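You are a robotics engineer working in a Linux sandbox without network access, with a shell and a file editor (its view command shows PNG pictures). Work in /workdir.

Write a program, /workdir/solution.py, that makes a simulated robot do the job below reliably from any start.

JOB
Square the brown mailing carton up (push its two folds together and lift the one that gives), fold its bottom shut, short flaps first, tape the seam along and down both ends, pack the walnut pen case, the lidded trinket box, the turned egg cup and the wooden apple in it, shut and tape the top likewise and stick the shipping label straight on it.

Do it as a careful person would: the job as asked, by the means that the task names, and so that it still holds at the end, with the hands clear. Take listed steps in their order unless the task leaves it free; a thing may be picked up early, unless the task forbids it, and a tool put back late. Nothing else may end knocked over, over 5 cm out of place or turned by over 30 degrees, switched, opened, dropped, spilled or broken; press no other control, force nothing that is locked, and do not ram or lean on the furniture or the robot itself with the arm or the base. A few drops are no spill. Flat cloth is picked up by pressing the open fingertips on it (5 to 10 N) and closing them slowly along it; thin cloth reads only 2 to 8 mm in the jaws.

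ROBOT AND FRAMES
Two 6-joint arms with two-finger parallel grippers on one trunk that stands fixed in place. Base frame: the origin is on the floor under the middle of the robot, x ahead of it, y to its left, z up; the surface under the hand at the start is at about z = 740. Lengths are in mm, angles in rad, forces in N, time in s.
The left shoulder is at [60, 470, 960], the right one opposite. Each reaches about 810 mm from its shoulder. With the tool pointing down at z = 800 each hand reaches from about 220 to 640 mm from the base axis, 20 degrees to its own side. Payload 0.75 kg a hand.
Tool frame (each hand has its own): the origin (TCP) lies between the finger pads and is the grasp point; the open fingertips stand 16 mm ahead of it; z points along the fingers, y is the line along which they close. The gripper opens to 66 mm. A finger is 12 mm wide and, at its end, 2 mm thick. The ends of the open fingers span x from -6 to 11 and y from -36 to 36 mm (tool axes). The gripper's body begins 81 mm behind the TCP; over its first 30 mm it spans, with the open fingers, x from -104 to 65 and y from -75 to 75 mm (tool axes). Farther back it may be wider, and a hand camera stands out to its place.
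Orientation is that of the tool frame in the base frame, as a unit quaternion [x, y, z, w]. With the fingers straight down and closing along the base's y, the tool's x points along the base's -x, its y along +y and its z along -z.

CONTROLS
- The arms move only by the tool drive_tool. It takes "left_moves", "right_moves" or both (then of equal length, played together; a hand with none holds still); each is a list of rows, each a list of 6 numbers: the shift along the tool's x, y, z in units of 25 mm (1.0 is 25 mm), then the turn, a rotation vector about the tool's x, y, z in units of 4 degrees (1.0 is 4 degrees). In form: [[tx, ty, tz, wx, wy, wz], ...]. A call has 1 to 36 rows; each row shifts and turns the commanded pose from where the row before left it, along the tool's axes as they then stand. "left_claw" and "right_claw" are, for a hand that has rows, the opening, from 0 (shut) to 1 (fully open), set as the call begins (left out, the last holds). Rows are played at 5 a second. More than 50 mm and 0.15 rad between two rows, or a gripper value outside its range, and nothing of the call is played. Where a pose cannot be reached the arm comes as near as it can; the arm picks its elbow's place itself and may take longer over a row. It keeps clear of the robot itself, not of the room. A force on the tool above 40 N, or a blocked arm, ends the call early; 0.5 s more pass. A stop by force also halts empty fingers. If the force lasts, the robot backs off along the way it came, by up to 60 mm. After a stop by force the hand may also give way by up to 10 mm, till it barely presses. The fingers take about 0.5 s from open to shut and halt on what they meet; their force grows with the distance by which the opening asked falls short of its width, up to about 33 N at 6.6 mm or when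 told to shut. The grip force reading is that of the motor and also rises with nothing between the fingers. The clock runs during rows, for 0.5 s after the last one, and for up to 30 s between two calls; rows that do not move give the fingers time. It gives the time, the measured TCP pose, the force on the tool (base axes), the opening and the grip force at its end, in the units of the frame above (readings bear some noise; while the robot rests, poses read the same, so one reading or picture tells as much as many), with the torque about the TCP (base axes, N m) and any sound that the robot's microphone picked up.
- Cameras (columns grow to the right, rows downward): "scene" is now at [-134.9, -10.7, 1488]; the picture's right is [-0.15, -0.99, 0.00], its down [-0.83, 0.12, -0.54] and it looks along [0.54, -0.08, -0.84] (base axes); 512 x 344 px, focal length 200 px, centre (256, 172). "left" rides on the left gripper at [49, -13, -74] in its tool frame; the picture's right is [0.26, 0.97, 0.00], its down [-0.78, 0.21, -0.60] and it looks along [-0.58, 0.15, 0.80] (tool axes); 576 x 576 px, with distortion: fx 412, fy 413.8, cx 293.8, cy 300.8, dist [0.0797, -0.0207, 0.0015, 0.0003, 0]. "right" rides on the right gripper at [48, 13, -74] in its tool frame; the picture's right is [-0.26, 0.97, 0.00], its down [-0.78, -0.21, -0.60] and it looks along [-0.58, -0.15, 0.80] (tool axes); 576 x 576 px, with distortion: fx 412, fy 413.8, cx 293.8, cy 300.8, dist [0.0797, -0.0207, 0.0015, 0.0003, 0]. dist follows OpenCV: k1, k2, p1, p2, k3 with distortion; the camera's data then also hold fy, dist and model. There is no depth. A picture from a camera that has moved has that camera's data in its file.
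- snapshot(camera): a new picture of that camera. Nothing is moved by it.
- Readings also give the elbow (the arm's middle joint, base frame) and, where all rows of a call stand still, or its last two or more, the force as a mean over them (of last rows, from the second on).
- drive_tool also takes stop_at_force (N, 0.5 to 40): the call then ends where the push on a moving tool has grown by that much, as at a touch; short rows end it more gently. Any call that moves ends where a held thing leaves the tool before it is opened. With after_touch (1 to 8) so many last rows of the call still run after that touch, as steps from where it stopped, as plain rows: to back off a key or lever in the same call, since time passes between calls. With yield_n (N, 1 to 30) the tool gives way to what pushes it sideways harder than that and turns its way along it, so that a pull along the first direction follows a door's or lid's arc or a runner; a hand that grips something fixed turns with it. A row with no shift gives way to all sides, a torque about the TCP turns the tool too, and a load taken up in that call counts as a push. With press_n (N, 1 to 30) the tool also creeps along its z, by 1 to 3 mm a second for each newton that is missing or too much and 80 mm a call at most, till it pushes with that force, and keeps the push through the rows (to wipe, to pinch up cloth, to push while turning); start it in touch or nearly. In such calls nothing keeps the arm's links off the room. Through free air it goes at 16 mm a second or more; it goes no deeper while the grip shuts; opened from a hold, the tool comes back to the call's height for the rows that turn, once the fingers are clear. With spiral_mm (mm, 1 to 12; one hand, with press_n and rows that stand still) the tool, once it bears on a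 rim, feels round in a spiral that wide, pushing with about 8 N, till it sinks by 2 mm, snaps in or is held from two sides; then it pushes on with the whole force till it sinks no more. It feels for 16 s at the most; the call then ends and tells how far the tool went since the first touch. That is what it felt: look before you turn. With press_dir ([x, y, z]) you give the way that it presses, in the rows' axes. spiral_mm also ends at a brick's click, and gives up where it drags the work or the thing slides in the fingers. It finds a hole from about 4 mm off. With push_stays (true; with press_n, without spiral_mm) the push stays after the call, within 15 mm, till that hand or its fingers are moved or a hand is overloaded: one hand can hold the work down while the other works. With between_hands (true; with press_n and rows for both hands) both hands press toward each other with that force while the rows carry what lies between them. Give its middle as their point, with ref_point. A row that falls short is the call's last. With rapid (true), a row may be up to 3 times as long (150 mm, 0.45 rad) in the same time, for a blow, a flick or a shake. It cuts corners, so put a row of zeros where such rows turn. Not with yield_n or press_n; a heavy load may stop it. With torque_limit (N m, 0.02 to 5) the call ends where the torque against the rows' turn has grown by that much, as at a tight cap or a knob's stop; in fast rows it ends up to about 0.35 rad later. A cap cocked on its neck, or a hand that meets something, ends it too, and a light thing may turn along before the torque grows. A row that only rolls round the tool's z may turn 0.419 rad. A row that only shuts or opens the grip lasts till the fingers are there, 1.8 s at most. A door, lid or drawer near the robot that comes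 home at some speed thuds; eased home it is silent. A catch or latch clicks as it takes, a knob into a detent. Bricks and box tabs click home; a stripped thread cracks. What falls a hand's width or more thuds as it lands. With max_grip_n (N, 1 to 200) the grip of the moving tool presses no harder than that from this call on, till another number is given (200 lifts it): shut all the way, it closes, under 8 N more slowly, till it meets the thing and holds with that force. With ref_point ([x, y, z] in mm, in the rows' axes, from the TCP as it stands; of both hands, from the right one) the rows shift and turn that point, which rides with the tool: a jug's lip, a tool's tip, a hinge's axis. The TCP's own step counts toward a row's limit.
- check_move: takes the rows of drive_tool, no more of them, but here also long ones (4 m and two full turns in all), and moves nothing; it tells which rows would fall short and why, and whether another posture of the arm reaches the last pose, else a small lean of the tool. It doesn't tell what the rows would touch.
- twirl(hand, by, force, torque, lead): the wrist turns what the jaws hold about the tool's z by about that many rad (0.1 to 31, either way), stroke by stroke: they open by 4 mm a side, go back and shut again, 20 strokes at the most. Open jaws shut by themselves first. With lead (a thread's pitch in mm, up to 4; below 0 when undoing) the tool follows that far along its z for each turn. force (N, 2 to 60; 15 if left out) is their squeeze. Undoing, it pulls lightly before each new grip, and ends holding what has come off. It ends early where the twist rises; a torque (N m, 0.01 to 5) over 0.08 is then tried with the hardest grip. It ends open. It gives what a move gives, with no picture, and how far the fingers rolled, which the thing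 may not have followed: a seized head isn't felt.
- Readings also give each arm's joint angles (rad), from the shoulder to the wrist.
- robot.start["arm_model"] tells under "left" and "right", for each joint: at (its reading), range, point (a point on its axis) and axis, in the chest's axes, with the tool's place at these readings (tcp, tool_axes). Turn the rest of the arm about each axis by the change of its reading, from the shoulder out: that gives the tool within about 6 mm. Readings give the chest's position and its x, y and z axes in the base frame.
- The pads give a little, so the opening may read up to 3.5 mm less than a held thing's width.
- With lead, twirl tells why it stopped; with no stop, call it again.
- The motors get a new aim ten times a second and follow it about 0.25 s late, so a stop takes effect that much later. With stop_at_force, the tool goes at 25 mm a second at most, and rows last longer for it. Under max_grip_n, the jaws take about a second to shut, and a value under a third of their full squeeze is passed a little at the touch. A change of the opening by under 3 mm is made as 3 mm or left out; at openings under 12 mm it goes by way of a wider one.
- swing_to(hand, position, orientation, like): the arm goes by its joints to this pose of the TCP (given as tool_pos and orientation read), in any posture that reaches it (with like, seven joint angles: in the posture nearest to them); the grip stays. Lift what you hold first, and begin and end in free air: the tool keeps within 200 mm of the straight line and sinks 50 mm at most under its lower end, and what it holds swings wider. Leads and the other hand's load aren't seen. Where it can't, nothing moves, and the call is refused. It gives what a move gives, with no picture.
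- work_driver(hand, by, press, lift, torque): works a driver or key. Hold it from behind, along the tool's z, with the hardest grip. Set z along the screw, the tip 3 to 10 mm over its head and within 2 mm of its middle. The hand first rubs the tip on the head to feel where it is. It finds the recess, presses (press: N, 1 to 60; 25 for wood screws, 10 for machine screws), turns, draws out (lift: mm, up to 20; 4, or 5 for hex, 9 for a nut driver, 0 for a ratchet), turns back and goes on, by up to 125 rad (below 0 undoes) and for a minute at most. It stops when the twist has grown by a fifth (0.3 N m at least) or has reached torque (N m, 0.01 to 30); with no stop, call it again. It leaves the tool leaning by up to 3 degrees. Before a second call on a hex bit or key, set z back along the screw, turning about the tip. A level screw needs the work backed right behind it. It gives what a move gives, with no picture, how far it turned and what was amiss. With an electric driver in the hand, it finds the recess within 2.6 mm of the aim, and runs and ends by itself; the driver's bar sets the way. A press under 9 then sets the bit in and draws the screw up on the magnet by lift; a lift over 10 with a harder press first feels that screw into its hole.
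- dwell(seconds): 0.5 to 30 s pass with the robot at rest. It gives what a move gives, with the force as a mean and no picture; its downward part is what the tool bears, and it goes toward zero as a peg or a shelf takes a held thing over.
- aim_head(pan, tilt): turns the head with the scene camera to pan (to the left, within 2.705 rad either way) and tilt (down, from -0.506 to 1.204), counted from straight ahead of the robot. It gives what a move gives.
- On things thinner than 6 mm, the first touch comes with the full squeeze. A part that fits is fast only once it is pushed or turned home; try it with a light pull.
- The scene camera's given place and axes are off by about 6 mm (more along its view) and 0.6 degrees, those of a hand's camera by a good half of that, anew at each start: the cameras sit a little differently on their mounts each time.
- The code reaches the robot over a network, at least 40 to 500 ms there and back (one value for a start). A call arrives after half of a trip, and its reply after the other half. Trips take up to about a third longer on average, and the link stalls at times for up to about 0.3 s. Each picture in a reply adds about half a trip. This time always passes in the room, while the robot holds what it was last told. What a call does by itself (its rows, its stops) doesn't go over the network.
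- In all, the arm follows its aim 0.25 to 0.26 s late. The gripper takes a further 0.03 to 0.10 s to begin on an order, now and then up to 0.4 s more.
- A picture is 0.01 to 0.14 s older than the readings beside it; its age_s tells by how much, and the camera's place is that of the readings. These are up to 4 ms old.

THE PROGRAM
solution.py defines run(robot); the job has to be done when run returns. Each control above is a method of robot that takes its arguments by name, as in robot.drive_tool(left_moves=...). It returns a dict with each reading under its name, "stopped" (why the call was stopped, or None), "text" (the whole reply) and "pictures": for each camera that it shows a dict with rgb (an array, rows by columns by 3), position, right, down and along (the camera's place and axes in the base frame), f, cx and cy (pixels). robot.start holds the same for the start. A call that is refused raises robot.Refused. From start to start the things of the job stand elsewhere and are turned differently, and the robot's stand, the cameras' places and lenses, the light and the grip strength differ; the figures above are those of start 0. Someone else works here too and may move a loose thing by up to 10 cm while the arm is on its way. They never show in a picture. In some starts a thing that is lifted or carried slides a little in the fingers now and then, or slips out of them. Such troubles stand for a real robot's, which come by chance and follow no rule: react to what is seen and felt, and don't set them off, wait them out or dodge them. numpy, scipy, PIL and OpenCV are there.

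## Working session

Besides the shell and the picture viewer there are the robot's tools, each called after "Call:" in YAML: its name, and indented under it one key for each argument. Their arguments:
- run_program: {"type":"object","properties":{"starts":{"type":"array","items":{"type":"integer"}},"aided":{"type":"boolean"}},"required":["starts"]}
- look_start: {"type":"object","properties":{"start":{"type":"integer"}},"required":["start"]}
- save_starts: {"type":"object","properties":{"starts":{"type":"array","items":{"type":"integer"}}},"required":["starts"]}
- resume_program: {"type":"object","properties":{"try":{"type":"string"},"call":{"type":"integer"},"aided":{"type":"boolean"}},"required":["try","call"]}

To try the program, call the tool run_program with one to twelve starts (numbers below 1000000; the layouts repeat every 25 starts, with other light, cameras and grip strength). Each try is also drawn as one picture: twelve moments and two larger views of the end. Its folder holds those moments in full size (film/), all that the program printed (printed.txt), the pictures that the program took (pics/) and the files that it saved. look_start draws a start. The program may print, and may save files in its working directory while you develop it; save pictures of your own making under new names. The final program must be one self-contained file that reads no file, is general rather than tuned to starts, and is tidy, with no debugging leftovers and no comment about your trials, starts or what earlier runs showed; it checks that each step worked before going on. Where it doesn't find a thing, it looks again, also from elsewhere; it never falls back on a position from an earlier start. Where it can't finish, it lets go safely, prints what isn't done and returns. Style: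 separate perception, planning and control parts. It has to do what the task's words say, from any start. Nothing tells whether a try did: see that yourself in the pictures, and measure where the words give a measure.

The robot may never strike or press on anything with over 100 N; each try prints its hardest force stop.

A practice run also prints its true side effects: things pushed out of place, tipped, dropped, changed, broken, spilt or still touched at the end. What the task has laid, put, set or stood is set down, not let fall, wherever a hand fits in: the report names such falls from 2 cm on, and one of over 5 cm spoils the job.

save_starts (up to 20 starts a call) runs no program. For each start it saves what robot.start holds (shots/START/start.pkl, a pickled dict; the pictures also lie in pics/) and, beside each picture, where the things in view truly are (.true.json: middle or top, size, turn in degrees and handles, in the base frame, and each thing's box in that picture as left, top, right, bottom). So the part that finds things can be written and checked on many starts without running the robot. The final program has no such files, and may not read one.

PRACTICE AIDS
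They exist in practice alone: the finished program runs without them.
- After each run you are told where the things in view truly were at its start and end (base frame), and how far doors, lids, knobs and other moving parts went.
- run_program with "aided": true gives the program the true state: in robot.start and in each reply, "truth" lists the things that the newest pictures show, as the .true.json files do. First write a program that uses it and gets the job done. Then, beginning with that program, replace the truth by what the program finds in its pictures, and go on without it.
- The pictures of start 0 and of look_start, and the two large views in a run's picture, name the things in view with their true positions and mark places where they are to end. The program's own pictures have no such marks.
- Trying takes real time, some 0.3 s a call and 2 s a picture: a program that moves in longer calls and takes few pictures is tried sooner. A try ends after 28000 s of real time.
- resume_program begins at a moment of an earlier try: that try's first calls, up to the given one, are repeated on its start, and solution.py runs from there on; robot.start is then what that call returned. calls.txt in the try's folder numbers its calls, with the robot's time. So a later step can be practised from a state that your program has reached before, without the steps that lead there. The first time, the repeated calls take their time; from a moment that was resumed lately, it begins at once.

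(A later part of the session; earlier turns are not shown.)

```bash
cd /workdir && cat src/30_camera.py src/32_carton.py src/40_paths.py src/42_routes.py
```

```text
# ======================================================================================
# Perception: cameras and outlines
# ======================================================================================


class View:
    """A picture with the pose of its camera (x right, y down, z along the view)."""

    def __init__(self, picture, hand=None, motor=None):
        self.rgb = np.asarray(picture["rgb"])
        self.hand, self.motor = hand, motor
        u, _, v = np.linalg.svd(np.column_stack([picture[k] for k in ("right", "down", "along")]))
        self.pose = Pose(picture["position"], u @ v)
        self.focal = np.array([picture["f"], picture.get("fy", picture["f"])], float)
        self.centre = np.array([picture["cx"], picture["cy"]]) - 0.5
        self.dist = np.array(picture.get("dist", np.zeros(5)), float)
        self.size = np.array(self.rgb.shape[1::-1])
        self.smooth = cv2.GaussianBlur(self.rgb.astype(np.float32), (0, 0), 0.7)
        total = self.smooth.sum(axis=2) + 20
        self.warmth = (self.smooth[..., 0] - self.smooth[..., 2]) / total

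    def project(self, points, pose=None):
        pose = pose or self.pose
        local = (np.asarray(points, float) - pose.p) @ pose.R
        xy = np.clip(local[..., :2] / np.maximum(local[..., 2:], 1.0), -3, 3)
        x, y = xy[..., 0], xy[..., 1]
        k1, k2, p1, p2, _ = self.dist
        r = np.minimum(x * x + y * y, 2.0)
        gain = 1 + k1 * r + k2 * r * r
        bent = np.stack([x * gain + 2 * p1 * x * y + p2 * (r + 2 * x * x),
                         y * gain + p1 * (r + 2 * y * y) + 2 * p2 * x * y], axis=-1)
        return bent * self.focal + self.centre

    def rays(self, pixels):
        pixels = np.asarray(pixels, float)
        flat = ((pixels - self.centre) / self.focal).reshape(-1, 1, 2)
        xy = cv2.undistortPoints(flat, np.eye(3), self.dist).reshape(pixels.shape)
        return np.concatenate([xy, np.ones_like(xy[..., :1])], axis=-1) @ self.pose.R.T

    def at_height(self, pixels, z):
        rays = self.rays(pixels)
        return self.pose.p + rays * ((z - self.pose.p[2]) / rays[..., 2:])

    def holds(self, pixels, margin=0):
        return np.all((pixels >= margin) & (pixels <= self.size - 1 - margin), axis=-1)

    def sample(self, image, pixels):
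        pixels = np.asarray(pixels, np.float32)
        grid = pixels.reshape(-1, 1, 2) if pixels.ndim == 2 else pixels
        values = cv2.remap(image, grid, None, cv2.INTER_LINEAR, borderMode=cv2.BORDER_REPLICATE)
        return values[:, 0] if pixels.ndim == 2 else values

    def covered(self, solids):
        """The mask of the pixels that convex solids (arrays of points) cover."""
        mask = np.zeros(self.rgb.shape[:2], np.uint8)
        for points in solids:
            hull = cv2.convexHull(np.round(self.project(points) * 8).astype(np.int32))
            cv2.fillConvexPoly(mask, hull, 1, shift=3)
        return mask


def edge_points(corners, count=5):
    shares = np.linspace(0, 1, count)[:, None]
    return np.concatenate([corners[i] + (corners[j] - corners[i]) * shares for i, j in BOX_EDGES])


class Outline:
    """Points on the outline of a set of boxes in one view, and where the picture has them."""

    def __init__(self, view, boxes, step=6.0):
        self.view = view
        rows = []
        for k, corners in enumerate(boxes):
            spans = corners[[4, 2, 1]] - corners[0]
            for i, j in BOX_EDGES:
                facing = [(CORNER_SIGNS[i, a] * spans[a]) @ (view.pose.p - corners[i]) > 0
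                          for a in range(3) if CORNER_SIGNS[i, a] == CORNER_SIGNS[j, a]]
                count = int(np.linalg.norm(corners[j] - corners[i]) / step)
                if facing[0] != facing[1]:
                    rows += [(k, i, j, (n + 0.5) / count) for n in range(count)]
        self.rows = np.array(rows)
        box, first, second = self.rows[:, :3].astype(int).T
        points = self.points(boxes)
        self.pixels = view.project(points)
        along = view.project(points + (boxes[box, second] - boxes[box, first]) * 0.01) - self.pixels
        normals = along[:, ::-1] * [1, -1] / (np.linalg.norm(along, axis=1)[:, None] + 1e-9)
        outward = self.pixels - view.project(boxes[box].mean(axis=1))
        self.normals = normals * np.sign(np.sum(outward * normals, axis=1))[:, None]
        mask = view.covered([edge_points(corners) for corners in boxes])
        free = view.holds(self.pixels, 4)
        for distance in (1.6, 4, 8):
            free &= view.sample(mask, np.round(self.pixels + distance * self.normals)) == 0
        self.keep(free)

    def keep(self, chosen):
        self.rows, self.pixels = self.rows[chosen], self.pixels[chosen]
        self.normals = self.normals[chosen]

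    def points(self, boxes):
        box, first, second = self.rows[:, :3].astype(int).T
        share = self.rows[:, 3:]
        return boxes[box, first] * (1 - share) + boxes[box, second] * share

    def snap(self, reach):
        """Moves each point to the step from card to table within reach; drops those with none."""
        if len(self.rows):
            self.pixels, found = find_steps(self.view, self.view.warmth, self.pixels, self.normals,
                                            reach, 0.06, -0.04)
            self.keep(found)
        return self

    def misses(self, boxes, camera=None):
        gap = self.view.project(self.points(boxes), camera) - self.pixels
        return np.sum(gap * self.normals, axis=1)


def find_steps(view, image, pixels, normals, reach, inside, outside):
    """Along each normal, the steepest fall from above inside to below outside."""
    steps = np.arange(-reach - 4, reach + 4.01, 0.5)
    values = view.sample(image, pixels[:, None] + steps[None, :, None] * normals[:, None])
    fall = values[:, 6:-10] - values[:, 10:-6]
    score = np.where((values[:, :-16] > inside) & (values[:, 16:] < outside), fall, 0)
    best, each = score.argmax(axis=1), np.arange(len(pixels))
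    found = (score[each, best] > 0.3 * abs(inside - outside)) & (best > 0) & (best < fall.shape[1] - 1)
    best = np.clip(best, 1, fall.shape[1] - 2)
    before, at, after = (fall[each, best + k] for k in (-1, 0, 1))
    fine = np.clip(0.5 * (before - after) / np.minimum(before - 2 * at + after, -1e-6), -1, 1)
    return pixels + normals * (steps[8:-8][best] + 0.5 * fine)[:, None], found


def robust_fit(misses, start, spread, scale, centre=None, rounds=4):
    """Gauss-Newton fit that discounts misses beyond scale, with a prior of the given spread."""
    x, spread = np.array(start, float), np.asarray(spread, float)
    centre = x.copy() if centre is None else centre
    for _ in range(rounds):
        r = misses(x)
        J = np.column_stack([(misses(x + 1e-3 * step) - r) * 1e3 for step in np.diag(spread)])
        weight = 1 / (1 + (r / scale) ** 2)
        information = J.T @ (J * weight[:, None]) + np.eye(len(x)) * 4
        x -= spread * np.linalg.solve(information, J.T @ (r * weight) + 4 * (x - centre) / spread)
    return x, 2 * spread * np.sqrt(np.diag(np.linalg.inv(information)))


# ======================================================================================
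# Perception: the carton, and the arms' errors as measured against it
# ======================================================================================


def flat_carton(pose):
    """The boxes of the flat carton. Its x runs from the left fold to the right one, its y to
    the top flaps, and its origin lies under the middle of the lower long wall."""
    low, high, layer = CARD / 2, CARD / 2 + SHORT * np.sin(2 * DEG), 3.3
    left, right = -LONG / 2, LONG / 2 + SHORT
    boxes = []
    for x0, z0, x1, z1 in ((left, low, left + LONG, low), (left + LONG, low, right, high),
                           (right - LONG, high + layer, right, high + layer),
                           (left, low + layer, left + SHORT, high + layer)):
        wall = pose @ Pose([(x0 + x1) / 2, 0, (z0 + z1) / 2], ry(-np.arctan2(z1 - z0, x1 - x0)))
        hinge = HEIGHT / 2 - (0 if x1 - x0 > SHORT + 1 else 3.6)
        boxes.append(box_corners(wall, [x1 - x0 + 2, HEIGHT, CARD]))
        for end in (-1, 1):
            flap = wall @ Pose([0, end * (hinge + FLAP / 2), 0])
            boxes.append(box_corners(flap, [x1 - x0 - 5, FLAP + 0.6, CARD]))
    return np.array(boxes)


def flat_middle(pose):
    return pose([SHORT / 2, 0, 5])


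def top_view(view, image, z, low, high, cell):
    """The image as seen from straight above, on the plane at height z; rows go along x."""
    x, y = np.meshgrid(np.arange(low[0], high[0], cell), np.arange(low[1], high[1], cell),
                       indexing="ij")
    pixels = view.project(np.stack([x, y, np.full_like(x, z)], axis=-1))
    return view.sample(image, pixels), view.holds(pixels)


def find_flat_carton(view):
    """The flat carton's pose from the head's picture, or None."""
    low, cell = np.array([60.0, -800.0]), 4.0
    warmth, seen = top_view(view, view.warmth, TABLE + 8, low, (900, 500), cell)
    bright = top_view(view, view.smooth.max(axis=2), TABLE + 8, low, (900, 500), cell)[0]
    score = (((warmth > 0.11) & (warmth < 0.36) & (bright > 80)) * 1.0 - (warmth < -0.04)) * seen
    grid = np.stack(np.meshgrid(*[np.arange(-62, 63) * cell] * 2, indexing="ij"), axis=-1)
    half, best = np.array([(LONG + SHORT) / 2, HEIGHT / 2 + FLAP]), (0.0, None)
    for yaw in np.arange(-180, 0, 3) * DEG:
        beyond = np.max(np.abs(grid @ rz(yaw)[:2, :2]) - half, axis=-1)
        inside, rim = beyond < 0, (beyond > 0) & (beyond < 20)
        fit = cv2.filter2D(score, -1, inside / inside.sum() - 0.3 * rim / rim.sum(),
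                           borderType=cv2.BORDER_CONSTANT)
        peak = np.unravel_index(fit.argmax(), fit.shape)
        if fit[peak] > best[0]:
            best = (fit[peak], on_table(*(low + cell * np.array(peak)), yaw) @ Pose(-X * SHORT / 2))
    if best[0] < 0.75:
        return None
    return refit_flat_carton([view], best[1], (5, 3, 2))


def refit_flat_carton(views, pose, reaches):
    x = np.array([*pose.p[:2], pose.yaw])
    for reach in reaches:
        outlines = [Outline(view, flat_carton(on_table(*x))).snap(reach) for view in views]

        def misses(x):
            boxes = flat_carton(on_table(*x))
            return np.concatenate([outline.misses(boxes) for outline in outlines])

        x, _ = robust_fit(misses, x, [30, 30, 0.2], max(reach / 5, 0.7))
    return on_table(*x)


def lock_on(view, boxes):
    """The boxes' outline in a view whose camera may be off by some degrees, or None."""
    guess = view.pose
    x, spread = np.zeros(6), np.array([15.0] * 3 + [0.06] * 3)

    def camera(x):
        return Pose(guess.p + x[:3], turn(x[3:]) @ guess.R)

    for reach in (70, 50, 30, 15, 8, 4, 3):
        outline = Outline(view, boxes).snap(reach)
        if len(outline.rows) < 40:
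            break
        x, _ = robust_fit(lambda x: outline.misses(boxes, camera(x)), x, spread, reach / 4,
                          np.zeros(6))
        view.pose = camera(x)
    view.pose = guess
    if len(outline.rows) < 60 or np.median(np.abs(outline.misses(boxes, camera(x)))) > 0.7:
        return None
    return outline


ERROR_SPREAD = np.r_[np.array([1.0, 0.5, 0.5, 3.0, 1.0, 4.0]) * DEG, [4.0] * 3, [0.3 * DEG] * 3]


class Fingertips:
    """The outline of a hand's open fingertips in its own camera, which tells how that is mounted."""

    EDGES = (([-0.8, 33, 16], [8.4, 33, 16]), ([8.4, 33, 16], [15.9, 33, -4]),
             ([-0.8, 32.6, 16], [-7.8, 34.4, -4]))

    def __init__(self, views):
        self.view, self.hand = views[0], views[0].hand
        ends = np.array([np.array(edge) * [1, side, 1] for side in (-1, 1) for edge in self.EDGES])
        shares = np.linspace(0.15, 0.85, 9)[None, :, None]
        self.points = (ends[:, :1] * (1 - shares) + ends[:, 1:] * shares).reshape(-1, 3)
        ahead = self.points + 0.01 * np.repeat(ends[:, 1] - ends[:, 0], 9, axis=0)
        inner = self.points * [0, 1.1, 1] + [4, 0, -8]
        brightest = np.max([view.smooth.max(axis=2) for view in views], axis=0)
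        probe = Arm(self.hand)
        core = self.view.project([[4, -40, -6], [4, 40, -6]], probe.mount)
        level = np.median(self.view.sample(brightest, core))
        dark = np.clip(1 - (brightest - level) / (0.45 * level + 10), -1, 1).astype(np.float32)

        def misses(mount_errors):
            probe.errors[6:] = mount_errors
            return self.misses(probe)

        for reach in (28, 16, 8, 4, 3):
            pixels = self.view.project(self.points, probe.mount)
            along = self.view.project(ahead, probe.mount) - pixels
            normals = along[:, ::-1] * [1, -1] / np.linalg.norm(along, axis=1)[:, None]
            outward = pixels - self.view.project(inner, probe.mount)
            self.normals = normals * np.sign(np.sum(outward * normals, axis=1))[:, None]
            self.pixels, self.found = find_steps(self.view, dark, pixels, self.normals, reach, 0.3, -0.2)
            misses(robust_fit(misses, probe.errors[6:], ERROR_SPREAD[6:], reach / 4, np.zeros(6))[0])

    def misses(self, arm):
        gap = self.view.project(self.points, arm.mount) - self.pixels
        return np.sum(gap * self.normals, axis=1) * self.found


def calibrate(arms, outlines, fingertips, carton):
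    """Fits both arms' errors and the flat carton's pose to outlines from the hand cameras.
    Returns that pose and each outline's median miss in pixels."""

    def each(x):
        arms["left"].errors, arms["right"].errors = x[:12], x[12:24]
        boxes = flat_carton(on_table(*x[24:]))
        return ([o.misses(boxes, camera_pose(arms[o.view.hand], o.view.motor)) for o in outlines]
                + [tips.misses(arms[tips.hand]) for tips in fingertips])

    x = np.r_[arms["left"].errors, arms["right"].errors, carton.p[:2], carton.yaw]
    centre, spread = np.r_[np.zeros(24), x[24:]], np.r_[ERROR_SPREAD, ERROR_SPREAD, 30, 30, 0.1]
    for scale in (30, 4, 1):
        x, _ = robust_fit(lambda x: np.concatenate(each(x)), x, spread, scale, centre, rounds=2)
    return on_table(*x[24:]), [np.median(np.abs(miss)) for miss in each(x)]


def camera_pose(arm, motor):
    return arm.tool(motor + arm.offsets) @ arm.mount


# ======================================================================================
# Planning: paths
# ======================================================================================


def pointing(direction, x_toward=None, roll=0.0):
    """A tool orientation with the fingers along direction."""
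    return axes(direction, -X if x_toward is None else np.asarray(x_toward, float)) @ rz(roll)


def straight_paths(ways, speed, least=1, spin=None):
    """Joint paths, one step a row, for {key: (arm, joints now, poses from the present one on)}.
    All ways have equally many poses and pass them together."""
    paths = {key: [q] for key, (_, q, _) in ways.items()}
    legs = len(next(iter(ways.values()))[2]) - 1
    step, spin = speed * ROW_TIME, spin or min(speed / 1000, 0.12)
    lengths = [max(max(np.array(way[k].apart(way[k + 1])) / [step, spin]) for _, _, way in ways.values())
               for k in range(legs)]
    lengths = np.maximum(lengths, least / legs)
    marks = np.r_[0, np.cumsum(lengths) + 1e-6 * np.arange(1, legs + 1)]
    for mark in np.linspace(0, marks[-1], int(np.ceil(marks[-1])) + 1)[1:]:
        k = min(np.searchsorted(marks, mark) - 1, legs - 1)
        for key, (arm, _, way) in ways.items():
            pose = way[k].toward(way[k + 1], (mark - marks[k]) / (marks[k + 1] - marks[k]))
            q = arm.joints(pose, paths[key][-1])
            if q is None or arm.spare(q) < -0.04 or np.max(np.abs(q - paths[key][-1])) > 0.9:
                raise Failed(f"the {arm.name} arm can't pass {np.round(pose.p)}")
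            paths[key].append(q)
    return {key: path[1:] for key, path in paths.items()}


def joint_path(arm, corners, speed=170.0):
    """A path through sets of joint angles, one step a row, easing in and out."""
    fine = np.concatenate([np.linspace(a, b, 24, endpoint=False) for a, b in zip(corners, corners[1:])]
                          + [corners[-1:]])
    poses = [arm.tool(q) for q in fine]
    steps = [max(*(np.array(a.apart(b)) / [speed * ROW_TIME, min(speed / 1400, 0.125)]), change / 0.14)
             for a, b, change in zip(poses, poses[1:], np.abs(np.diff(fine, axis=0)).max(axis=1))]
    marks = np.r_[0, np.cumsum(np.add(steps, 1e-6))]
    count = int(np.ceil(marks[-1])) + 2
    pace = np.cumsum(np.minimum(1, np.minimum(np.arange(count) + 1, count - np.arange(count)) / 2.5))
    return list(np.column_stack([np.interp(pace / pace[-1] * marks[-1], marks, joint)
                                 for joint in fine.T]))


def looking(arm, eye, target, up):
    """The tool pose that puts the hand's camera at eye, with target in the picture's middle."""
    camera = axes(np.asarray(target, float) - eye, np.cross(np.asarray(target, float) - eye, up))
    return Pose(eye, camera) @ arm.mount.inverse()


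def calibration_postures(arm, middle, count=8):
    """Postures that show the flat carton from many sides and tell most about the arm's errors."""
    rng, probe = np.random.default_rng(0), Arm(arm.name)
    marks = middle + np.array([[x, y, 0] for x in (-110, 110) for y in (-150, 150)])
    options = []
    for _ in range(6000):
        eye = middle + rng.uniform([-250, -400, 230], [150, 400, 450])
        up = rz(rng.uniform(0, 2 * np.pi))[:, 0]
        pose = looking(arm, eye, middle, up).turned(np.zeros(3), eye)
        pose = pose.turned(8 * DEG * pose.R[:, 1], eye)
        q = arm.joints(pose)
        if (arm.spare(q) > 0.12 and q[4] > 0.35 and abs(q[3]) < 1.5 and abs(q[5]) < 2.4
                and 930 < pose.p[2] and 250 < pose.p[0] < 600 and pose.R[2, 2] < -0.2
                and 340 < np.linalg.norm(eye - middle) < 540):
            def seen(errors):
                probe.errors = errors
                local = camera_pose(probe, q).inverse()(marks)
                return (local[:, :2] / local[:, 2:]).ravel() * 412

            J = np.column_stack([seen(0.01 * e) - seen(0 * e) for e in np.diag(ERROR_SPREAD)]) * 100
            options.append((q, J.T @ J))
            if len(options) == 80:
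                break
    chosen, information = [], np.eye(12)
    while options and len(chosen) < count:
        best = int(np.argmax([np.linalg.slogdet(information + gain)[1] for _, gain in options]))
        q, gain = options.pop(best)
        chosen.append(q)
        information += gain
    return chosen


def in_turn(start, postures):
    """The postures in an order that keeps the moves between them short."""
    left, ordered = list(postures), [start]
    while left:
        ordered.append(left.pop(int(np.argmin([np.abs(q - ordered[-1]).max() for q in left]))))
    return ordered[1:]


# ======================================================================================
# Planning: keeping clear
# ======================================================================================

# Balls (x, y, z, radius) that cover a finger, counted from its inner face, and the gripper's body.
FINGER_BALLS = np.array([[3.8, 2, 11, 5], [4, 4, 2, 9], [4, 7, -12, 13], [-7, 12, -28, 13],
                         [11, 12, -28, 13], [-15, 16, -45, 15], [15, 16, -45, 15],
                         [-8, 16, -68, 16], [8, 16, -68, 16]])
BODY_BALLS = np.array([[x, y, -92, 18] for x in (-20, 12) for y in (-62, -31, 0, 31, 62)]
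                      + [[x, y, -122, 25] for x in (-85, -55) for y in (-10, 10)]
                      + [[54, -10, -86, 19], [54, 10, -86, 19], [-10, 0, -122, 33],
                         [0, 0, -165, 38], [0, 0, -200, 40]])


def balls_in(part):
    """Balls that cover a block."""
    radius = max(part.size.min() * 0.62, 14.0)
    counts = np.ceil(part.size / (1.62 * radius)).astype(int)
    grid = itertools.product(*[((np.arange(n) + 0.5) / n - 0.5) * s for n, s in zip(counts, part.size)])
    centres = part.pose(list(grid))
    return np.column_stack([centres, np.full(len(centres), radius)])


def hand_balls(gap, carried=()):
    """The gripper, and the blocks that it carries, as balls in the tool's frame."""
    finger = FINGER_BALLS + [0, gap / 2, 0, 0]
    return np.concatenate([finger, finger * [1, -1, 1, 1], BODY_BALLS, *map(balls_in, carried)])


def arm_balls(arm, q, balls):
    """The hand's balls and the links' in the room."""
    tool, points, _ = arm.chain(q)
    links = np.r_[np.linspace(points[0], points[2], 6)[2:], np.linspace(points[2], points[3], 8)[1:-1]]
    return np.r_[np.column_stack([tool(balls[:, :3]), balls[:, 3]]),
                 np.column_stack([links, np.full(len(links), 34.0)])]


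class Room:
    """What a hand has to keep clear of: blocks, and the balls of the other arm."""

    def __init__(self, blocks, other=None):
        self.centres = np.array([part.pose.p for part in blocks])
        self.turns = np.array([part.pose.R for part in blocks])
        self.halves = np.array([part.size / 2 for part in blocks])
        self.other = other

    def clearance(self, balls):
        local = (balls[None, :, :3] - self.centres[:, None]) @ self.turns
        beyond = np.abs(local) - self.halves[:, None]
        distance = np.linalg.norm(np.maximum(beyond, 0), axis=2) + np.minimum(beyond.max(axis=2), 0)
        least = np.min(distance - balls[:, 3])
        if self.other is not None:
            apart = np.linalg.norm(balls[:, None, :3] - self.other[:, :3], axis=2)
            least = min(least, np.min(apart - balls[:, 3:] - self.other[:, 3]) - 10)
        return least


def plan_route(arm, balls, start, goal, room, margin=22.0):
    """Sets of joint angles from start to goal between which the arm keeps clear."""
    reach = np.array([600, 600, 450, 250, 250, 150.0])

    def clearance(q):
        return room.clearance(arm_balls(arm, q, balls))

    def length(corners):
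        return sum(np.linalg.norm((b - a) * reach) for a, b in zip(corners, corners[1:]))

    ends = [(q, clearance(q) - 2) for q in (start, goal)]

    def free(a, b):
        count = int(length([a, b]) / 14) + 2
        for k in sorted(range(1, count), key=lambda k: -(k & -k)):
            q = a + (b - a) * k / count
            if clearance(q) < min(margin, *[room + 0.1 * length([q, end]) for end, room in ends]):
                return False
        return True

    def ways_out(q):
        tool = arm.tool(q)
        for back, up in ((0, 0), (50, 0), (0, 70), (60, 60), (0, 150), (120, 0), (50, 170), (30, 260)):
            out = arm.joints(tool.backed(back).shifted(Z * up), q)
            if back + up == 0:
                yield [q]
            elif arm.spare(out) > 0 and out[4] * np.sign(q[4]) > 0.2 and free(q, out):
                yield [q, out]

    if free(start, goal):
        return [start, goal]
    options = sorted((a + b[::-1] for a in ways_out(start) for b in list(ways_out(goal))), key=length)
    rng = np.random.default_rng(0)
    for detour in [0] + [0.4] * 4 + [0.8] * 8:
        for corners in options:
            k = int(np.argmax([length(corners[i:i + 2]) for i in range(len(corners) - 1)])) + 1
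            a, b = corners[k - 1], corners[k]
            middle = (a + b) / 2 + detour * (rng.normal(size=6) * [0.5, 0.5, 0.5, 1, 0.6, 1] - [0, 0.6, 0, 0, 0, 0])
            if arm.spare(middle) > 0 and abs(middle[4]) > 0.2 and clearance(middle) > min(margin, ends[0][1], ends[1][1]) \
                    and free(a, middle) and free(middle, b):
                return corners[:k] + [middle] + corners[k:]
    raise Failed(f"the {arm.name} arm finds no clear way to {np.round(arm.tool(goal).p)}")
```

```bash
cd /workdir && cat src/50_control.py ex/dev.py
```

```text
# ======================================================================================
# Control
# ======================================================================================

ROW_TIME = 0.2


class Hand:
    """What one arm has been told, and what it has read."""

    point = np.zeros(3)

    def __init__(self, name):
        self.name, self.arm = name, Arm(name)
        self.motor = self.read = self.force = self.gap = None
        self.sent = None             # the commanded pose, as the robot counts it
        self.goal = None             # the joint angles wanted, as motor readings
        self.sense = np.zeros(6)     # the way each joint moved last
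        self.trim = np.zeros(6)      # correction learnt at the present goal
        self.push = np.zeros(3)      # force that the tool is to exert
        self.point = np.zeros(3)     # where on the tool it does so
        self.load = None             # weight (N) of what it carries, and its place on the tool

    @property
    def q(self):
        return self.goal + self.arm.offsets

    @property
    def aim(self):
        return self.arm.tool(self.q)

    @property
    def pose(self):
        return self.arm.tool(self.motor + self.arm.offsets)

    def restart(self):
        """Takes the measured pose for the commanded one, as the robot does after a stop."""
        self.sent, self.goal = self.read, self.motor.copy()
        self.sense, self.trim, self.push = np.zeros(6), np.zeros(6), np.zeros(3)

    @property
    def lag(self):
        return self.aim(self.point) - self.pose(self.point)

    def lean_in(self, sideways, upright, press=None):
        """Adds the push that makes up for the tool's lag, up to the given forces. Along press,
        if that is given, the push is just that."""
        free = np.eye(3) if press is None else np.eye(3) - np.outer(unit(press), unit(press))
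        values, ways = np.linalg.eigh(self.arm.stiffness(self.q, self.aim(self.point)))
        stiffness = ways * np.minimum(values, 0.8) @ ways.T
        push = free @ (self.push + 0.8 * stiffness @ free @ self.lag)
        push[:2] *= min(1, sideways / (np.linalg.norm(push[:2]) + 1e-9))
        push[2] = np.clip(push[2], -upright, upright)
        self.push = push if press is None else push + press

    def row(self, q, push=None):
        """The row that leads to true joint angles q, ahead of friction, push and load."""
        goal = q - self.arm.offsets
        step = goal - self.goal
        self.sense = np.clip(self.sense + step / (0.15 * DEG), -1, 1)
        self.trim *= np.exp(-np.abs(step) / (6 * DEG))
        self.goal, tool = goal, self.arm.tool(q)
        if push is not None:
            self.push = np.array(push, float)
        torques = self.arm.torques(q, self.push, tool(self.point))
        if self.load is not None:
            torques += self.arm.torques(q, Z * self.load[0], tool(self.load[1]))
        target = self.arm.tool(goal + self.trim - self.arm.friction_lag(q, self.sense)
                               + torques / JOINT_STIFFNESS)
        distance, angle = self.sent.apart(target)
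        target = self.sent.toward(target, min(1, 49 / max(distance, 1e-6), 0.147 / max(angle, 1e-6)))
        change, self.sent = self.sent.inverse() @ target, target
        return [*map(float, change.p / 25), *map(float, turn_vector(change.R) / (4 * DEG))]


class Body:
    """Moves the arms along true poses and takes pictures."""

    def __init__(self, robot):
        self.robot = robot
        self.hands = {name: Hand(name) for name in HANDS}
        self.left, self.right = self.hands["left"], self.hands["right"]
        self.take(robot.start)
        for hand in self.hands.values():
            hand.restart()

    def take(self, reply):
        self.reply = reply
        for name, hand in self.hands.items():
            hand.read = Pose(reply[f"{name}_tool_pos"],
                             Rotation.from_quat(reply[f"{name}_orientation"]).as_matrix())
            rough = np.delete(np.array(reply[f"{name}_joint angles"], float), 2)
            fine = hand.arm.joints(hand.read, rough)
            agree = fine is not None and np.max(np.abs(fine - rough)) < 0.008
            hand.motor = fine if agree else rough
            hand.force = np.array(reply[f"{name}_force"], float)
            hand.gap = reply[f"{name}_finger_gap"]

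    def follow(self, paths, claws=None, pushes=None, **options):
        """Plays joint paths ({hand: one set of angles a row}) together. pushes gives, for a
        hand, the force to exert at each row. Returns why it stopped early, or None."""
        count = max(len(path) for path in paths.values())
        for first in range(0, count, 36):
            call = dict(options)
            for hand, path in paths.items():
                force = (pushes or {}).get(hand, [None])
                call[f"{hand.name}_moves"] = [
                    hand.row(path[min(k, len(path) - 1)], force[min(k, len(force) - 1)])
                    for k in range(first, min(first + 36, count))]
                if claws and hand in claws:
                    call[f"{hand.name}_claw"] = float(np.clip(claws[hand] / FULL_GAP, 0, 1))
            self.take(self.robot.drive_tool(**call))
            if self.reply["stopped"]:
                for hand in paths:
                    hand.restart()
                return self.reply["stopped"]
        return None

    def travel(self, hand, corners, speed=170.0, gap=None):
        """Goes through sets of joint angles. Rows can't lead through a straight wrist, so that
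        stretch is made by the joints."""
        legs = [[corners[0]]]
        for a, b in zip(corners, corners[1:]):
            if a[4] * b[4] < 0:
                before, after = np.clip((a[4] + np.sign(a[4]) * np.array([-0.2, 0.2])) / (a[4] - b[4]), 0, 1)
                legs[-1].append(a + (b - a) * before)
                legs.append([a + (b - a) * after])
            legs[-1].append(b)
        for leg in legs:
            if leg is not legs[0]:
                self.swing(hand, leg[0])
            if self.follow({hand: joint_path(hand.arm, leg, speed)}, None if gap is None else {hand: gap}):
                raise Failed(f"the {hand.name} arm was stopped on its way")

    def swing(self, hand, q):
        goal = q - hand.arm.offsets
        target = hand.arm.tool(goal)
        self.take(self.robot.swing_to(
            hand=hand.name, position=target.p.tolist(), like=np.insert(goal, 2, 0.0).tolist(),
            orientation=Rotation.from_matrix(target.R).as_quat().tolist()))
        sense = np.sign(goal - hand.goal)
        hand.restart()
        if self.reply["stopped"] or np.max(np.abs(hand.motor - goal)) > 0.2:
            raise Failed(f"the {hand.name} arm did not swing through")
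        hand.sent, hand.goal, hand.sense = target, goal, sense

    def move(self, goals, speed=120.0, pushes=None, rows=1, **options):
        """Moves hands straight to poses ({hand: pose, or a list of poses}), together."""
        ways = {hand: [hand.aim] + (way if isinstance(way, list) else [way])
                for hand, way in goals.items()}
        paths = straight_paths({hand: (hand.arm, hand.q, way) for hand, way in ways.items()}, speed, rows)
        ramps = {hand: np.linspace(hand.push, force, len(paths[hand]) + 1)[1:]
                 for hand, force in (pushes or {}).items()}
        return self.follow(paths, pushes=ramps, **options)

    def trace(self, goals, step=9.0, most=(12, 12), extra=1, gaps=None):
        """As move, but step by step, pushing as hard as it takes to stay on the way, within
        most (sideways and upright, N). extra more steps are spent at the end. gaps gives a
        hand's openings along the way."""
        ways = {hand: (hand.arm, hand.q, [hand.aim] + (way if isinstance(way, list) else [way]))
                for hand, way in goals.items()}
        paths = straight_paths(ways, step / (2 * ROW_TIME), spin=0.06)
        count = len(next(iter(paths.values())))
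        for k in range(0, count + 2 * extra, 2):
            for hand in goals:
                hand.lean_in(*most)
            claws = {hand: np.interp((k + 2) / count, np.linspace(0, 1, len(each)), each)
                     for hand, each in (gaps or {}).items()}
            stopped = self.follow({hand: path[k:k + 2] or path[-1:] for hand, path in paths.items()}, claws)
            if stopped:
                return stopped
        return None

    def settle(self, *hands, within=1.2):
        """Corrects the command until the free-moving hands read where they should be."""
        for _ in range(4):
            off = [hand for hand in hands if np.any(np.array(hand.pose.apart(hand.aim))
                                                    > [within, 0.6 * within * DEG])]
            if not off:
                return
            for hand in off:
                miss = hand.goal - hand.motor
                clear = np.abs(miss) > 0.08 * DEG
                hand.sense = np.where(clear, np.sign(miss), hand.sense)
                hand.trim = np.clip(hand.trim + 0.8 * miss * clear, -3 * DEG, 3 * DEG)
            self.follow({hand: [hand.q] for hand in off})

    def claw(self, hand, gap, rows=3, **options):
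        return self.follow({hand: [hand.q] * rows}, claws={hand: gap}, **options)

    def look(self, hand):
        picture = self.robot.snapshot(camera=hand.name)["pictures"][hand.name]
        view = View(picture, hand.name, hand.motor.copy())
        motor = hand.arm.joints(view.pose @ CAMERA_MOUNT[hand.name].inverse(), hand.motor)
        if motor is not None and np.max(np.abs(motor - hand.motor)) < 0.03:
            view.motor = motor
        view.pose = camera_pose(hand.arm, view.motor)
        return view

    def overview(self):
        return View(self.robot.snapshot(camera="scene")["pictures"]["scene"])

    def aim_head(self, pan, tilt):
        self.take(self.robot.aim_head(pan=pan, tilt=tilt))


import pickle, os, sys, json, time
np.set_printoptions(precision=1, suppress=True, linewidth=200)
PARK={'left':np.array([0.15,-0.15,1.6,0,1.6,0]),'right':np.array([0.0,-0.15,1.6,0,1.6,0])}
class Tap:
    """counts calls, keeps the newest truth"""
    def __init__(s,robot,n0=0):
        s.r=robot; s.start=robot.start; s.Refused=robot.Refused; s.n=n0; s.T={}; s.note(robot.start)
    def note(s,rep):
        for t in rep.get('truth') or []: s.T[t['name'].replace('brown mailing carton','c').strip()]=dict(t,n=s.n)
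    def __getattr__(s,k):
        if k.startswith('__'): raise AttributeError(k)
        def f(**a):
            rep=getattr(s.r,k)(**a); s.n+=1; s.note(rep)
            if rep.get('stopped'): print(s.n,'STOP',rep['stopped'])
            for l in rep.get('text','').split('\n'):
                if l and 'joints allow' not in l and not l.startswith(('time','left_','right_','chest','head pan')) and k!='snapshot' and not rep.get('stopped'): print(s.n,l[:160])
            return rep
        return f
class _P(pickle.Pickler):
    def persistent_id(s,o): return o.__name__ if isinstance(o,type) and globals().get(o.__name__) is o else None
class _U(pickle.Unpickler):
    def persistent_load(s,n): return globals()[n]
def dump(o,path):
    with open(path,'wb') as f: _P(f).dump(o)
def undump(path): return _U(open(path,'rb')).load()
def save(name,b,**k):
    r=b.robot; b.robot=None; dump((r.n,b,k),f'ck_{name}.pkl'); b.robot=r; print('checkpoint',name,'call',r.n)
def load(robot,path):
    n,b,k=undump('/workdir/runs/'+path); b.robot=Tap(robot,n); return b,k
def swing(b,h,q,speed=170): return b.follow({h:joint_path(h.arm,[h.q,np.array(q,float)],speed)})
def goto(b,h,pose,speed=170,flip=False):
    q=h.arm.joints(pose,flip if flip is not False else h.q)
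    if h.arm.spare(q)<0: raise Failed('unreachable %s %s'%(pose.p,q))
    return swing(b,h,q,speed)
def show(b,h,tag=''):
    d=h.pose.p-h.aim.p
    print(b.robot.n,tag,h.name[0],h.pose.p,'err',d,turn_vector(h.pose.R@h.aim.R.T)/DEG,'F',h.force,'push',h.push,'gap',h.gap)
def angles(b):
    T=b.robot.T; n=b.robot.n
    return ' '.join('%s=%.0f'%(''.join(w[0] for w in k.split()[1:]),t['now']) for k,t in sorted(T.items()) if 'now' in t and k[:2]=='c ' and t['n']==n)
def snap(b,cam='scene',tag=''):
    v=b.overview() if cam=='scene' else b.look(b.hands[cam])
    T=b.robot.T; n=b.robot.n
    print(n,'snap',cam,tag,angles(b),*[(k,T[k].get('centre',T[k].get('top')),T[k].get('yaw'),T[k].get('tilt')) for k in('c','red tape gun') if k in T and T[k]['n']==n])
    keep(b,v,cam,tag)
    return v
def begin(robot):
    b=Body(Tap(robot))
    b.follow({h:joint_path(h.arm,[h.q,PARK[h.name]]) for h in b.hands.values()})
    b.aim_head(-0.25,0.9); c=find_flat_carton(b.overview()); O=[]; V=[]; F=[]
    for h in b.hands.values():
        W=[]
        for q in in_turn(h.q,calibration_postures(h.arm,flat_middle(c))):
            swing(b,h,q); v=b.look(h); W.append(v); V.append((h.name,v.motor,b.robot.n)); o=lock_on(v,flat_carton(c))
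            if o: O.append(o)
        swing(b,h,PARK[h.name]); F.append(Fingertips(W))
    dump((V,c,b.robot.T),'calviews.pkl'); c,m=calibrate({n:h.arm for n,h in b.hands.items()},O,F,c)
    print('carton',c.p,c.yaw/DEG,'miss',np.round(m,2).tolist())
    for h in b.hands.values(): print(h.name,h.arm.errors[:6]/DEG,h.arm.errors[6:9])
    return b,c

def keep(b,v,cam,tag=''):
    os.makedirs('v',exist_ok=True); n=b.robot.n; cv2.imwrite('v/%03d_%s.png'%(n,cam),v.rgb[...,::-1])
    dump(dict(position=v.pose.p,right=v.pose.R[:,0],down=v.pose.R[:,1],along=v.pose.R[:,2],f=v.focal[0],fy=v.focal[1],cx=v.centre[0]+.5,cy=v.centre[1]+.5,dist=v.dist,hand=v.hand,motor=v.motor,tools={k:h.pose for k,h in b.hands.items()},gaps={k:h.gap for k,h in b.hands.items()},T=b.robot.T,n=n,tag=tag),'v/%03d_%s.pkl'%(n,cam))

def tipat(p,R,side=0,gap=66,x=3.8,z=16): return Pose(np.array(p,float)-R@np.array([x,side*gap/2,z]),R)
DOWN=pointing(-Z)
def tr(b,name='c'):
    """truth pose of the front wall in my frame: x along wall to right, y to top flaps, z inward"""
    return b.robot.T[name]
def gun_at(p,travel,elev):
    """gun pose: roller centre at p, handle elev degrees above the travel direction"""
    t=unit(travel); back=t*np.cos(elev*DEG)+Z*np.sin(elev*DEG); Rm=axes(np.cross(Z,t),-back)
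    return Pose(np.array(p,float)-Rm@ROLLER,Rm)
def view(b,h,eye,tgt,ups=(Z,-Z,X,-X,Y,-Y),tilt=14,tag=''):
    eye=np.array(eye,float)
    for u in ups:
        P=looking(h.arm,eye,tgt,u); P=P.turned(tilt*DEG*P.R[:,1],eye); q=h.arm.joints(P,h.q)
        if h.arm.spare(q)>0.03: break
    else: print('no view',eye); return
    goto(b,h,P); return snap(b,h.name,tag)

W4=on_table(412.5,-147.6,-89.28*DEG)@on_table(405,-150,-90*DEG).inverse()
NAMES=('front','right','back','left')
def truth_blocks(b,W=W4):
    out=[]
    for n,t in b.robot.T.items():
        if ('gun' in n and getattr(b.right,'carried',())) or n[:2]=='c ' or n=='c' or 'size' not in t or 'centre' not in t or 'leaflet' in n: continue
        P=W@Pose(t['centre'],rz(t['yaw']*DEG))
        if 'gun' in n:
            if t['centre'][2]<780: out+=[p.placed(P@Pose([0,0,-29])) for p in GUN_PARTS]
        else: out.append(Block(P,np.maximum(t['size'],2)))
    return out
UP=np.array([0,0,2,0,-.6,0])
def route(b,h,goal,c=None,gap=None,carried=(),speed=170,margin=22,near=None):
    q=h.arm.joints(goal,near) if isinstance(goal,Pose) else np.array(goal,float)
    if h.arm.spare(q)<0: raise Failed('unreachable %s %s'%(goal.p,q))
    o=b.left if h is b.right else b.right
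    room=Room(FIXTURES+truth_blocks(b)+(c.blocks() if c else []),arm_balls(o.arm,o.q,hand_balls(o.gap,getattr(o,'carried',()))))
    balls=hand_balls(h.gap if gap is None else gap,carried or getattr(h,'carried',()))
    cl=room.clearance(arm_balls(h.arm,q,balls))
    if cl<5: print('goal clearance',h.name,round(cl))
    return b.travel(h,plan_route(h.arm,balls,h.q,q,room,margin),speed,gap)
def truth_carton(b,c,W=W4,age=0,quiet=False):
    """fit the model to the truth's centres and angles"""
    T={k:t for k,t in b.robot.T.items() if t['n']>=b.robot.n-age}; c=Carton(c.pose,c.lean,c.flaps); ends=('bottom','top')[::getattr(b,'up',1)]; pts=[]
    names=NAMES if getattr(b,'up',1)==1 else ('back','right','front','left')
    for k,n in enumerate(names):
        t=T.get('c' if n=='front' else f'c {n} wall')
        if t:
            pts.append((3*k,t['centre']))
            if 'now' in t:
                a=(180-t['now'] if n=='back' else t['now'])*DEG; c.lean=a if getattr(b,'up',1)==1 else np.pi-a
        for e in (0,1):
            t=T.get(f'c {n} {ends[e]} flap')
            if t: pts.append((3*k+1+e,t['centre'])); c.flaps[e,k]=t['now']*DEG
    if len(pts)<3: print('few truth points'); return c
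    B=c.placed(Pose()).blocks(); a=np.array([B[i].pose.p for i,_ in pts]); q=W([p for _,p in pts])
    Rm=Rotation.align_vectors(np.r_[q-q.mean(0),c.pose.R.T*3],np.r_[a-a.mean(0),np.eye(3)*3])[0].as_matrix(); c.pose=Pose(q.mean(0)-Rm@a.mean(0),Rm)
    if not quiet: print(b.robot.n,'carton',c.pose.p,'x',c.pose.R[:,0]*100,'z',c.pose.R[:,2]*100,'lean %.1f'%(c.lean/DEG),np.round(c.flaps/DEG).astype(int).tolist(),'miss %.1f'%np.abs(c.pose(a)-q).max(),len(pts))
    return c
def see(b,c,cam='scene'):
    v=b.overview() if cam=='scene' else b.look(b.hands[cam]); keep(b,v,cam); return truth_carton(b,c)
def room_for(b,h,extra=(),other=True):
    o=b.left if h is b.right else b.right
    return Room(FIXTURES+truth_blocks(b)+list(extra),arm_balls(o.arm,o.q,hand_balls(o.gap,getattr(o,'carried',()))) if other else None)
def judge(b,h,poses,gap,extra=(),carried=()):
    """least of reach spare (scaled to mm) and clearance along poses"""
    room=room_for(b,h,extra,False); balls=hand_balls(gap,carried); q=None; worst=1e9
    for P in poses:
        q2=h.arm.joints(P,q)
        if q2 is None or (q is not None and np.abs(q2-q).max()>1.2): return -1e3
        q=q2; worst=min(worst,200*h.arm.spare(q),200*(abs(q[4])-.15),room.clearance(arm_balls(h.arm,q,balls)))
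    return worst
def clasp(b,c,path,walls,spot=(0,0),force=7,gap=50,hook=None):
    """path: carton poses; walls: (left hand's, right hand's); spot: (along y or x, along z) in the carton's frame"""
    ways={}; n=len(path)
    for h,k in zip((b.left,b.right),walls):
        Wl=c.placed(Pose()).wall(k); nrm=-Wl.R[:,1]; p=Wl.p+CARD*nrm+Z*spot[1]+(Y if k%2 else X)*spot[0]; best=(-1e9,)
        for a in np.arange(0,360,15)*DEG:
            d=turn(nrm*a)@Z
            for t0,t1 in itertools.product((-32,-20,0,20,32),repeat=2):
                ts=np.interp(np.arange(n),[1,n-2],[t0,t1])*DEG
                if ((path[0].R@d)[2]*t0<0 or (path[-1].R@d)[2]*t1<0): continue
                way=[P@tipat(p,axes(-nrm*np.cos(t)-d*np.sin(t),d),x=3.8-4.6*np.clip(t/.1,-1,1)) for P,t in zip(path,ts)]
                s=min(judge(b,h,[way[0].backed(30)]+way[::2]+[way[-1],way[-1].backed(30)],gap),35)-.05*abs(t0-t1)-.02*abs(t0)
                if s>best[0]: best=(s,way,a/DEG,t0,t1,c.pose.R@nrm)
        print(h.name,'clasp',np.round(best[0]),best[2:5]); ways[h]=best
    for h,w in ways.items(): route(b,h,w[1][0].shifted(25*w[5]),c,gap=gap)
    b.move({h:w[1][0].shifted(5*w[5]) for h,w in ways.items()},60); b.settle(*ways)
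    b.move({h:w[1][0] for h,w in ways.items()},20,rows=8,pushes={h:-force*w[5] for h,w in ways.items()})
    for h in ways: show(b,h)
    N={h:[P.R@c.pose.R.T@w[5] for P in path] for h,w in ways.items()}
    for i,j in ((1,2),(2,n//2),(n//2,n-1),(n-1,n)):
        b.move({h:w[1][i:j] for h,w in ways.items()},70 if j<n else 30,pushes={h:-force*N[h][j-1] for h in ways})
        if hook: print('  want',path[j-1].p); hook(c.placed(path[j-1]))
    b.move({h:w[1][-1].shifted(3*N[h][-1]) for h,w in ways.items()},20,rows=6,pushes={h:0*Z for h in ways})
    b.move({h:w[1][-1].shifted(25*N[h][-1]) for h,w in ways.items()},60)
    return c.placed(path[-1])
def flip_path(P0,P1,high,steps=9,vec=None):
    a=Pose([*P0.p[:2],P0.p[2]+25],P0.R); z=Pose([*P1.p[:2],P1.p[2]+20],P1.R)
    vec=turn_vector(P1.R@P0.R.T) if vec is None else vec; rest=turn_vector(P1.R@(turn(vec)@P0.R).T)
    mid=[]
    for s in np.linspace(0,1,steps):
        p=a.p+(z.p-a.p)*s; p[2]=max(p[2],high if .1<s<.9 else (p[2]+high)/2); mid.append(Pose(p,turn(rest*s)@turn(vec*s)@P0.R))
    return [P0,a]+mid+[z,P1]

def carry_path(P0,P1,corners,clear=50,steps=9,vec=None):
    """carton poses from P0 to P1, lowest corner clear above the table in between"""
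    vec=turn_vector(P1.R@P0.R.T) if vec is None else vec; rest=turn_vector(P1.R@(turn(vec)@P0.R).T); mid=[]
    for s in np.linspace(0,1,steps):
        P=Pose(P0.p+(P1.p-P0.p)*s,turn(rest*s)@turn(vec*s)@P0.R); mid.append(P.shifted(Z*(TABLE+clear-P(corners)[:,2].min())))
    return [P0]+mid+[P1]
def best(b,h,cands,gap,extra=(),carried=(),cap=30):
    top=(-1e9,None,None)
    for tag,cost,way in cands:
        if cap-cost<top[0]: continue
        s=min(judge(b,h,way,gap,extra,carried),cap)-cost
        if s>top[0]: top=(s,way,tag)
    print(h.name,'best %.0f'%top[0],top[2]); return top[1]
def leaning(lean,az,roll): return axes(-Z*np.cos(lean*DEG)-np.sin(lean*DEG)*rz(az*DEG)[:,0],rz(roll*DEG)[:,0])
def flap_stroke(c,k,angles,radii,R,s=0,end=0):
    """closed tips on the outer face"""
    out=[]
    for a,r in zip(angles,radii):
        F=c.flap(k,end,a*DEG); n=-F.R[:,1]
        out.append(tipat(F([s,-CARD/2,r])+n*(4.6*abs(n@R[:,0])+2*abs(n@R[:,1])),R))
    return out

def pair(b,cl,cr,gap,extra=(),cap=25,keep=14):
    """best pair of ways, also clear of each other"""
    tops=[]
    for h,cands in ((b.left,cl),(b.right,cr)):
        sc=sorted(((min(judge(b,h,way,gap,extra),cap+15)-cost,tag,way) for tag,cost,way in cands),key=lambda t:-t[0])[:keep]
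        tops.append([(s,tag,way,[arm_balls(h.arm,h.arm.joints(P),hand_balls(gap)) for P in way]) for s,tag,way in sc if s>-500])
    def apart(A,B): return min(np.min(np.linalg.norm(a[:,None,:3]-c[:,:3],axis=2)-a[:,3:]-c[:,3]) for a,c in zip(A,B))
    s,l,r,d=max(((min(l[0],r[0],apart(l[3],r[3]))+.1*(l[0]+r[0]),l,r,apart(l[3],r[3])) for l in tops[0] for r in tops[1]),key=lambda t:t[0])
    print('pair L %.0f'%l[0],l[1],'R %.0f'%r[0],r[1],'apart %.0f'%d); return {b.left:l[2],b.right:r[2]}
def stand_up(b,c,P1):
    R=b.right; local=c.placed(Pose()); path=carry_path(c.pose,P1,local.boxes().reshape(-1,3),45)
    def cands():
        for sg in (1,-1):
            G=local.hinge(2)@Pose([0,0,-3],axes(-Z,sg*X)); g=path[0]@G; ax=unit(np.cross(Z,g.R[:,2]))
            yield sg,0,[g.backed(d).turned(ax*t*DEG,g.backed(d)([0,0,16])) for d,t in ((105,30),(50,18))]+[P@G for P in path]+[(P1@G).backed(100)]
    way=best(b,R,cands(),56)
    route(b,R,way[0],c,gap=56); b.move({R:way[1:3]},80); b.settle(R); b.claw(R,0)
    b.move({R:way[3]},60); b.move({R:way[4:-2]},120); b.move({R:way[-2].shifted(2*Z)},40); b.settle(R)
    b.claw(R,30); b.move({R:way[-1]},80); return see(b,c.placed(P1))
def face_way(c,k,A,rr,lean0,lean1,side,sg,s=0,end=0):
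    H=c.hinge(k,end); out=[]
    for a,r in zip(A,rr):
        R=H.R@ry(side*DEG)@rx(np.clip(85-a,lean1,lean0)*DEG)@axes(-Z,sg*Y); out+=flap_stroke(c,k,[a],[r],R,s,end)
    return out
def closed_way(c,k,A,rr,leans,sg,s=0,end=0):
    H=c.hinge(k,end); return [flap_stroke(c,k,[a],[r],H.R@rx(l*DEG)@axes(-Z,sg*X),s,end)[0] for a,r,l in zip(A,rr,leans)]
def lag(b,h,tag=''):
    q=h.arm.joints(h.sent,h.motor); T=np.array(b.reply[h.name+'_ft_torque'])
    tq=h.arm.torques(h.motor,h.force,h.read.p)+h.arm.chain(h.motor)[2]@T
    print(b.robot.n,tag,h.name[0],'err',h.pose.p-h.aim.p,'F',h.force,'read-sent deg',np.round((h.motor-q)/DEG,2).tolist(),'tq',np.round(tq,2).tolist(),'sense',h.sense)

def shift_standing(b,c,P1,k=2):
    R=b.right; local=c.placed(Pose()); path=carry_path(c.pose,P1,local.boxes().reshape(-1,3),12,5)
    def cands():
        for sg in (1,-1):
            G=local.hinge(k)@Pose([0,0,-3],axes(-Z,sg*X)); yield sg,0,[(path[0]@G).backed(105)]+[P@G for P in path]+[(P1@G).backed(105)]
    way=best(b,R,cands(),36)
    route(b,R,way[0],c,gap=36); b.move({R:way[1]},80); b.settle(R); b.claw(R,0)
    b.move({R:way[2]},60); b.move({R:way[3:-2]},120); b.move({R:way[-2].shifted(2*Z)},40); b.settle(R)
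    b.claw(R,30); b.move({R:way[-1]},80); return see(b,c.placed(P1))

def open_way(c,k,A,rr,leans,sg,s=0,gap=66,side=0):
    """outer finger's tip on the flap, closing along the stroke"""
    H=c.hinge(k); out=[]
    for a,r,l in zip(A,rr,leans):
        R=H.R@ry(side*DEG)@rx(l*DEG)@axes(-Z,sg*X); F=c.flap(k,0,a*DEG); n=-F.R[:,1]
        out.append(tipat(F([s,-CARD/2,r])+n*(4.6*abs(n@R[:,0])),R,sg,gap+2))
    return out
def pinch_way(c,k,A,beta,sg,e=1):
    z=-(e*X*np.sin(beta*DEG)+Z*np.cos(beta*DEG)); G=Pose([0,0,0],axes(z,sg*np.cross(Y,z)))
    G=tipat(np.array([e*102.5,0,71])+z*26-Z*14*(beta/90)**2,G.R)
    return [c.flap(k,0,a*DEG)@G for a in A]

LOG=[]; _take=Body.take
def take(s,reply):
    _take(s,reply)
    for h in s.hands.values():
        if h.sent is not None:
            q=h.arm.joints(h.sent,h.motor)
            if q is not None: LOG.append(np.r_[getattr(s.robot,'n',0),h.arm.side,q,h.motor,h.force,reply[h.name+'_ft_torque'],h.sense,h.push])
    np.save('log.npy',np.array(LOG))
Body.take=take

def apart(b):
    A,C=[arm_balls(h.arm,h.q,hand_balls(h.gap,getattr(h,'carried',()))) for h in (b.left,b.right)]
    return np.min(np.linalg.norm(A[:,None,:3]-C[:,:3],axis=2)-A[:,3:]-C[:,3])
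def tapes(b): return [{k:v for k,v in t.items() if k not in('box','n')} for n,t in b.robot.T.items() if 'tape' in n and 'gun' not in n]

def rollto(b,c,grip,pts,press=5,quiet=False):
    R=b.right; t=-c.pose.R[:,0]; R.point=grip.inverse()(ROLLER)
    for x,z,e,a in pts:
        N=None if a is None else -press*(c.pose.R@[np.cos(a*DEG),0,np.sin(a*DEG)])
        R.lean_in(12,12,N); b.move({R:gun_at(c.pose([x,0,z]),t,e)@grip},60,rows=2)
        if not quiet: print(b.robot.n,int(x),int(z),int(e),'lag',R.lag@c.pose.R,'push',R.push@c.pose.R,'F',R.force@c.pose.R,R.gap)
```

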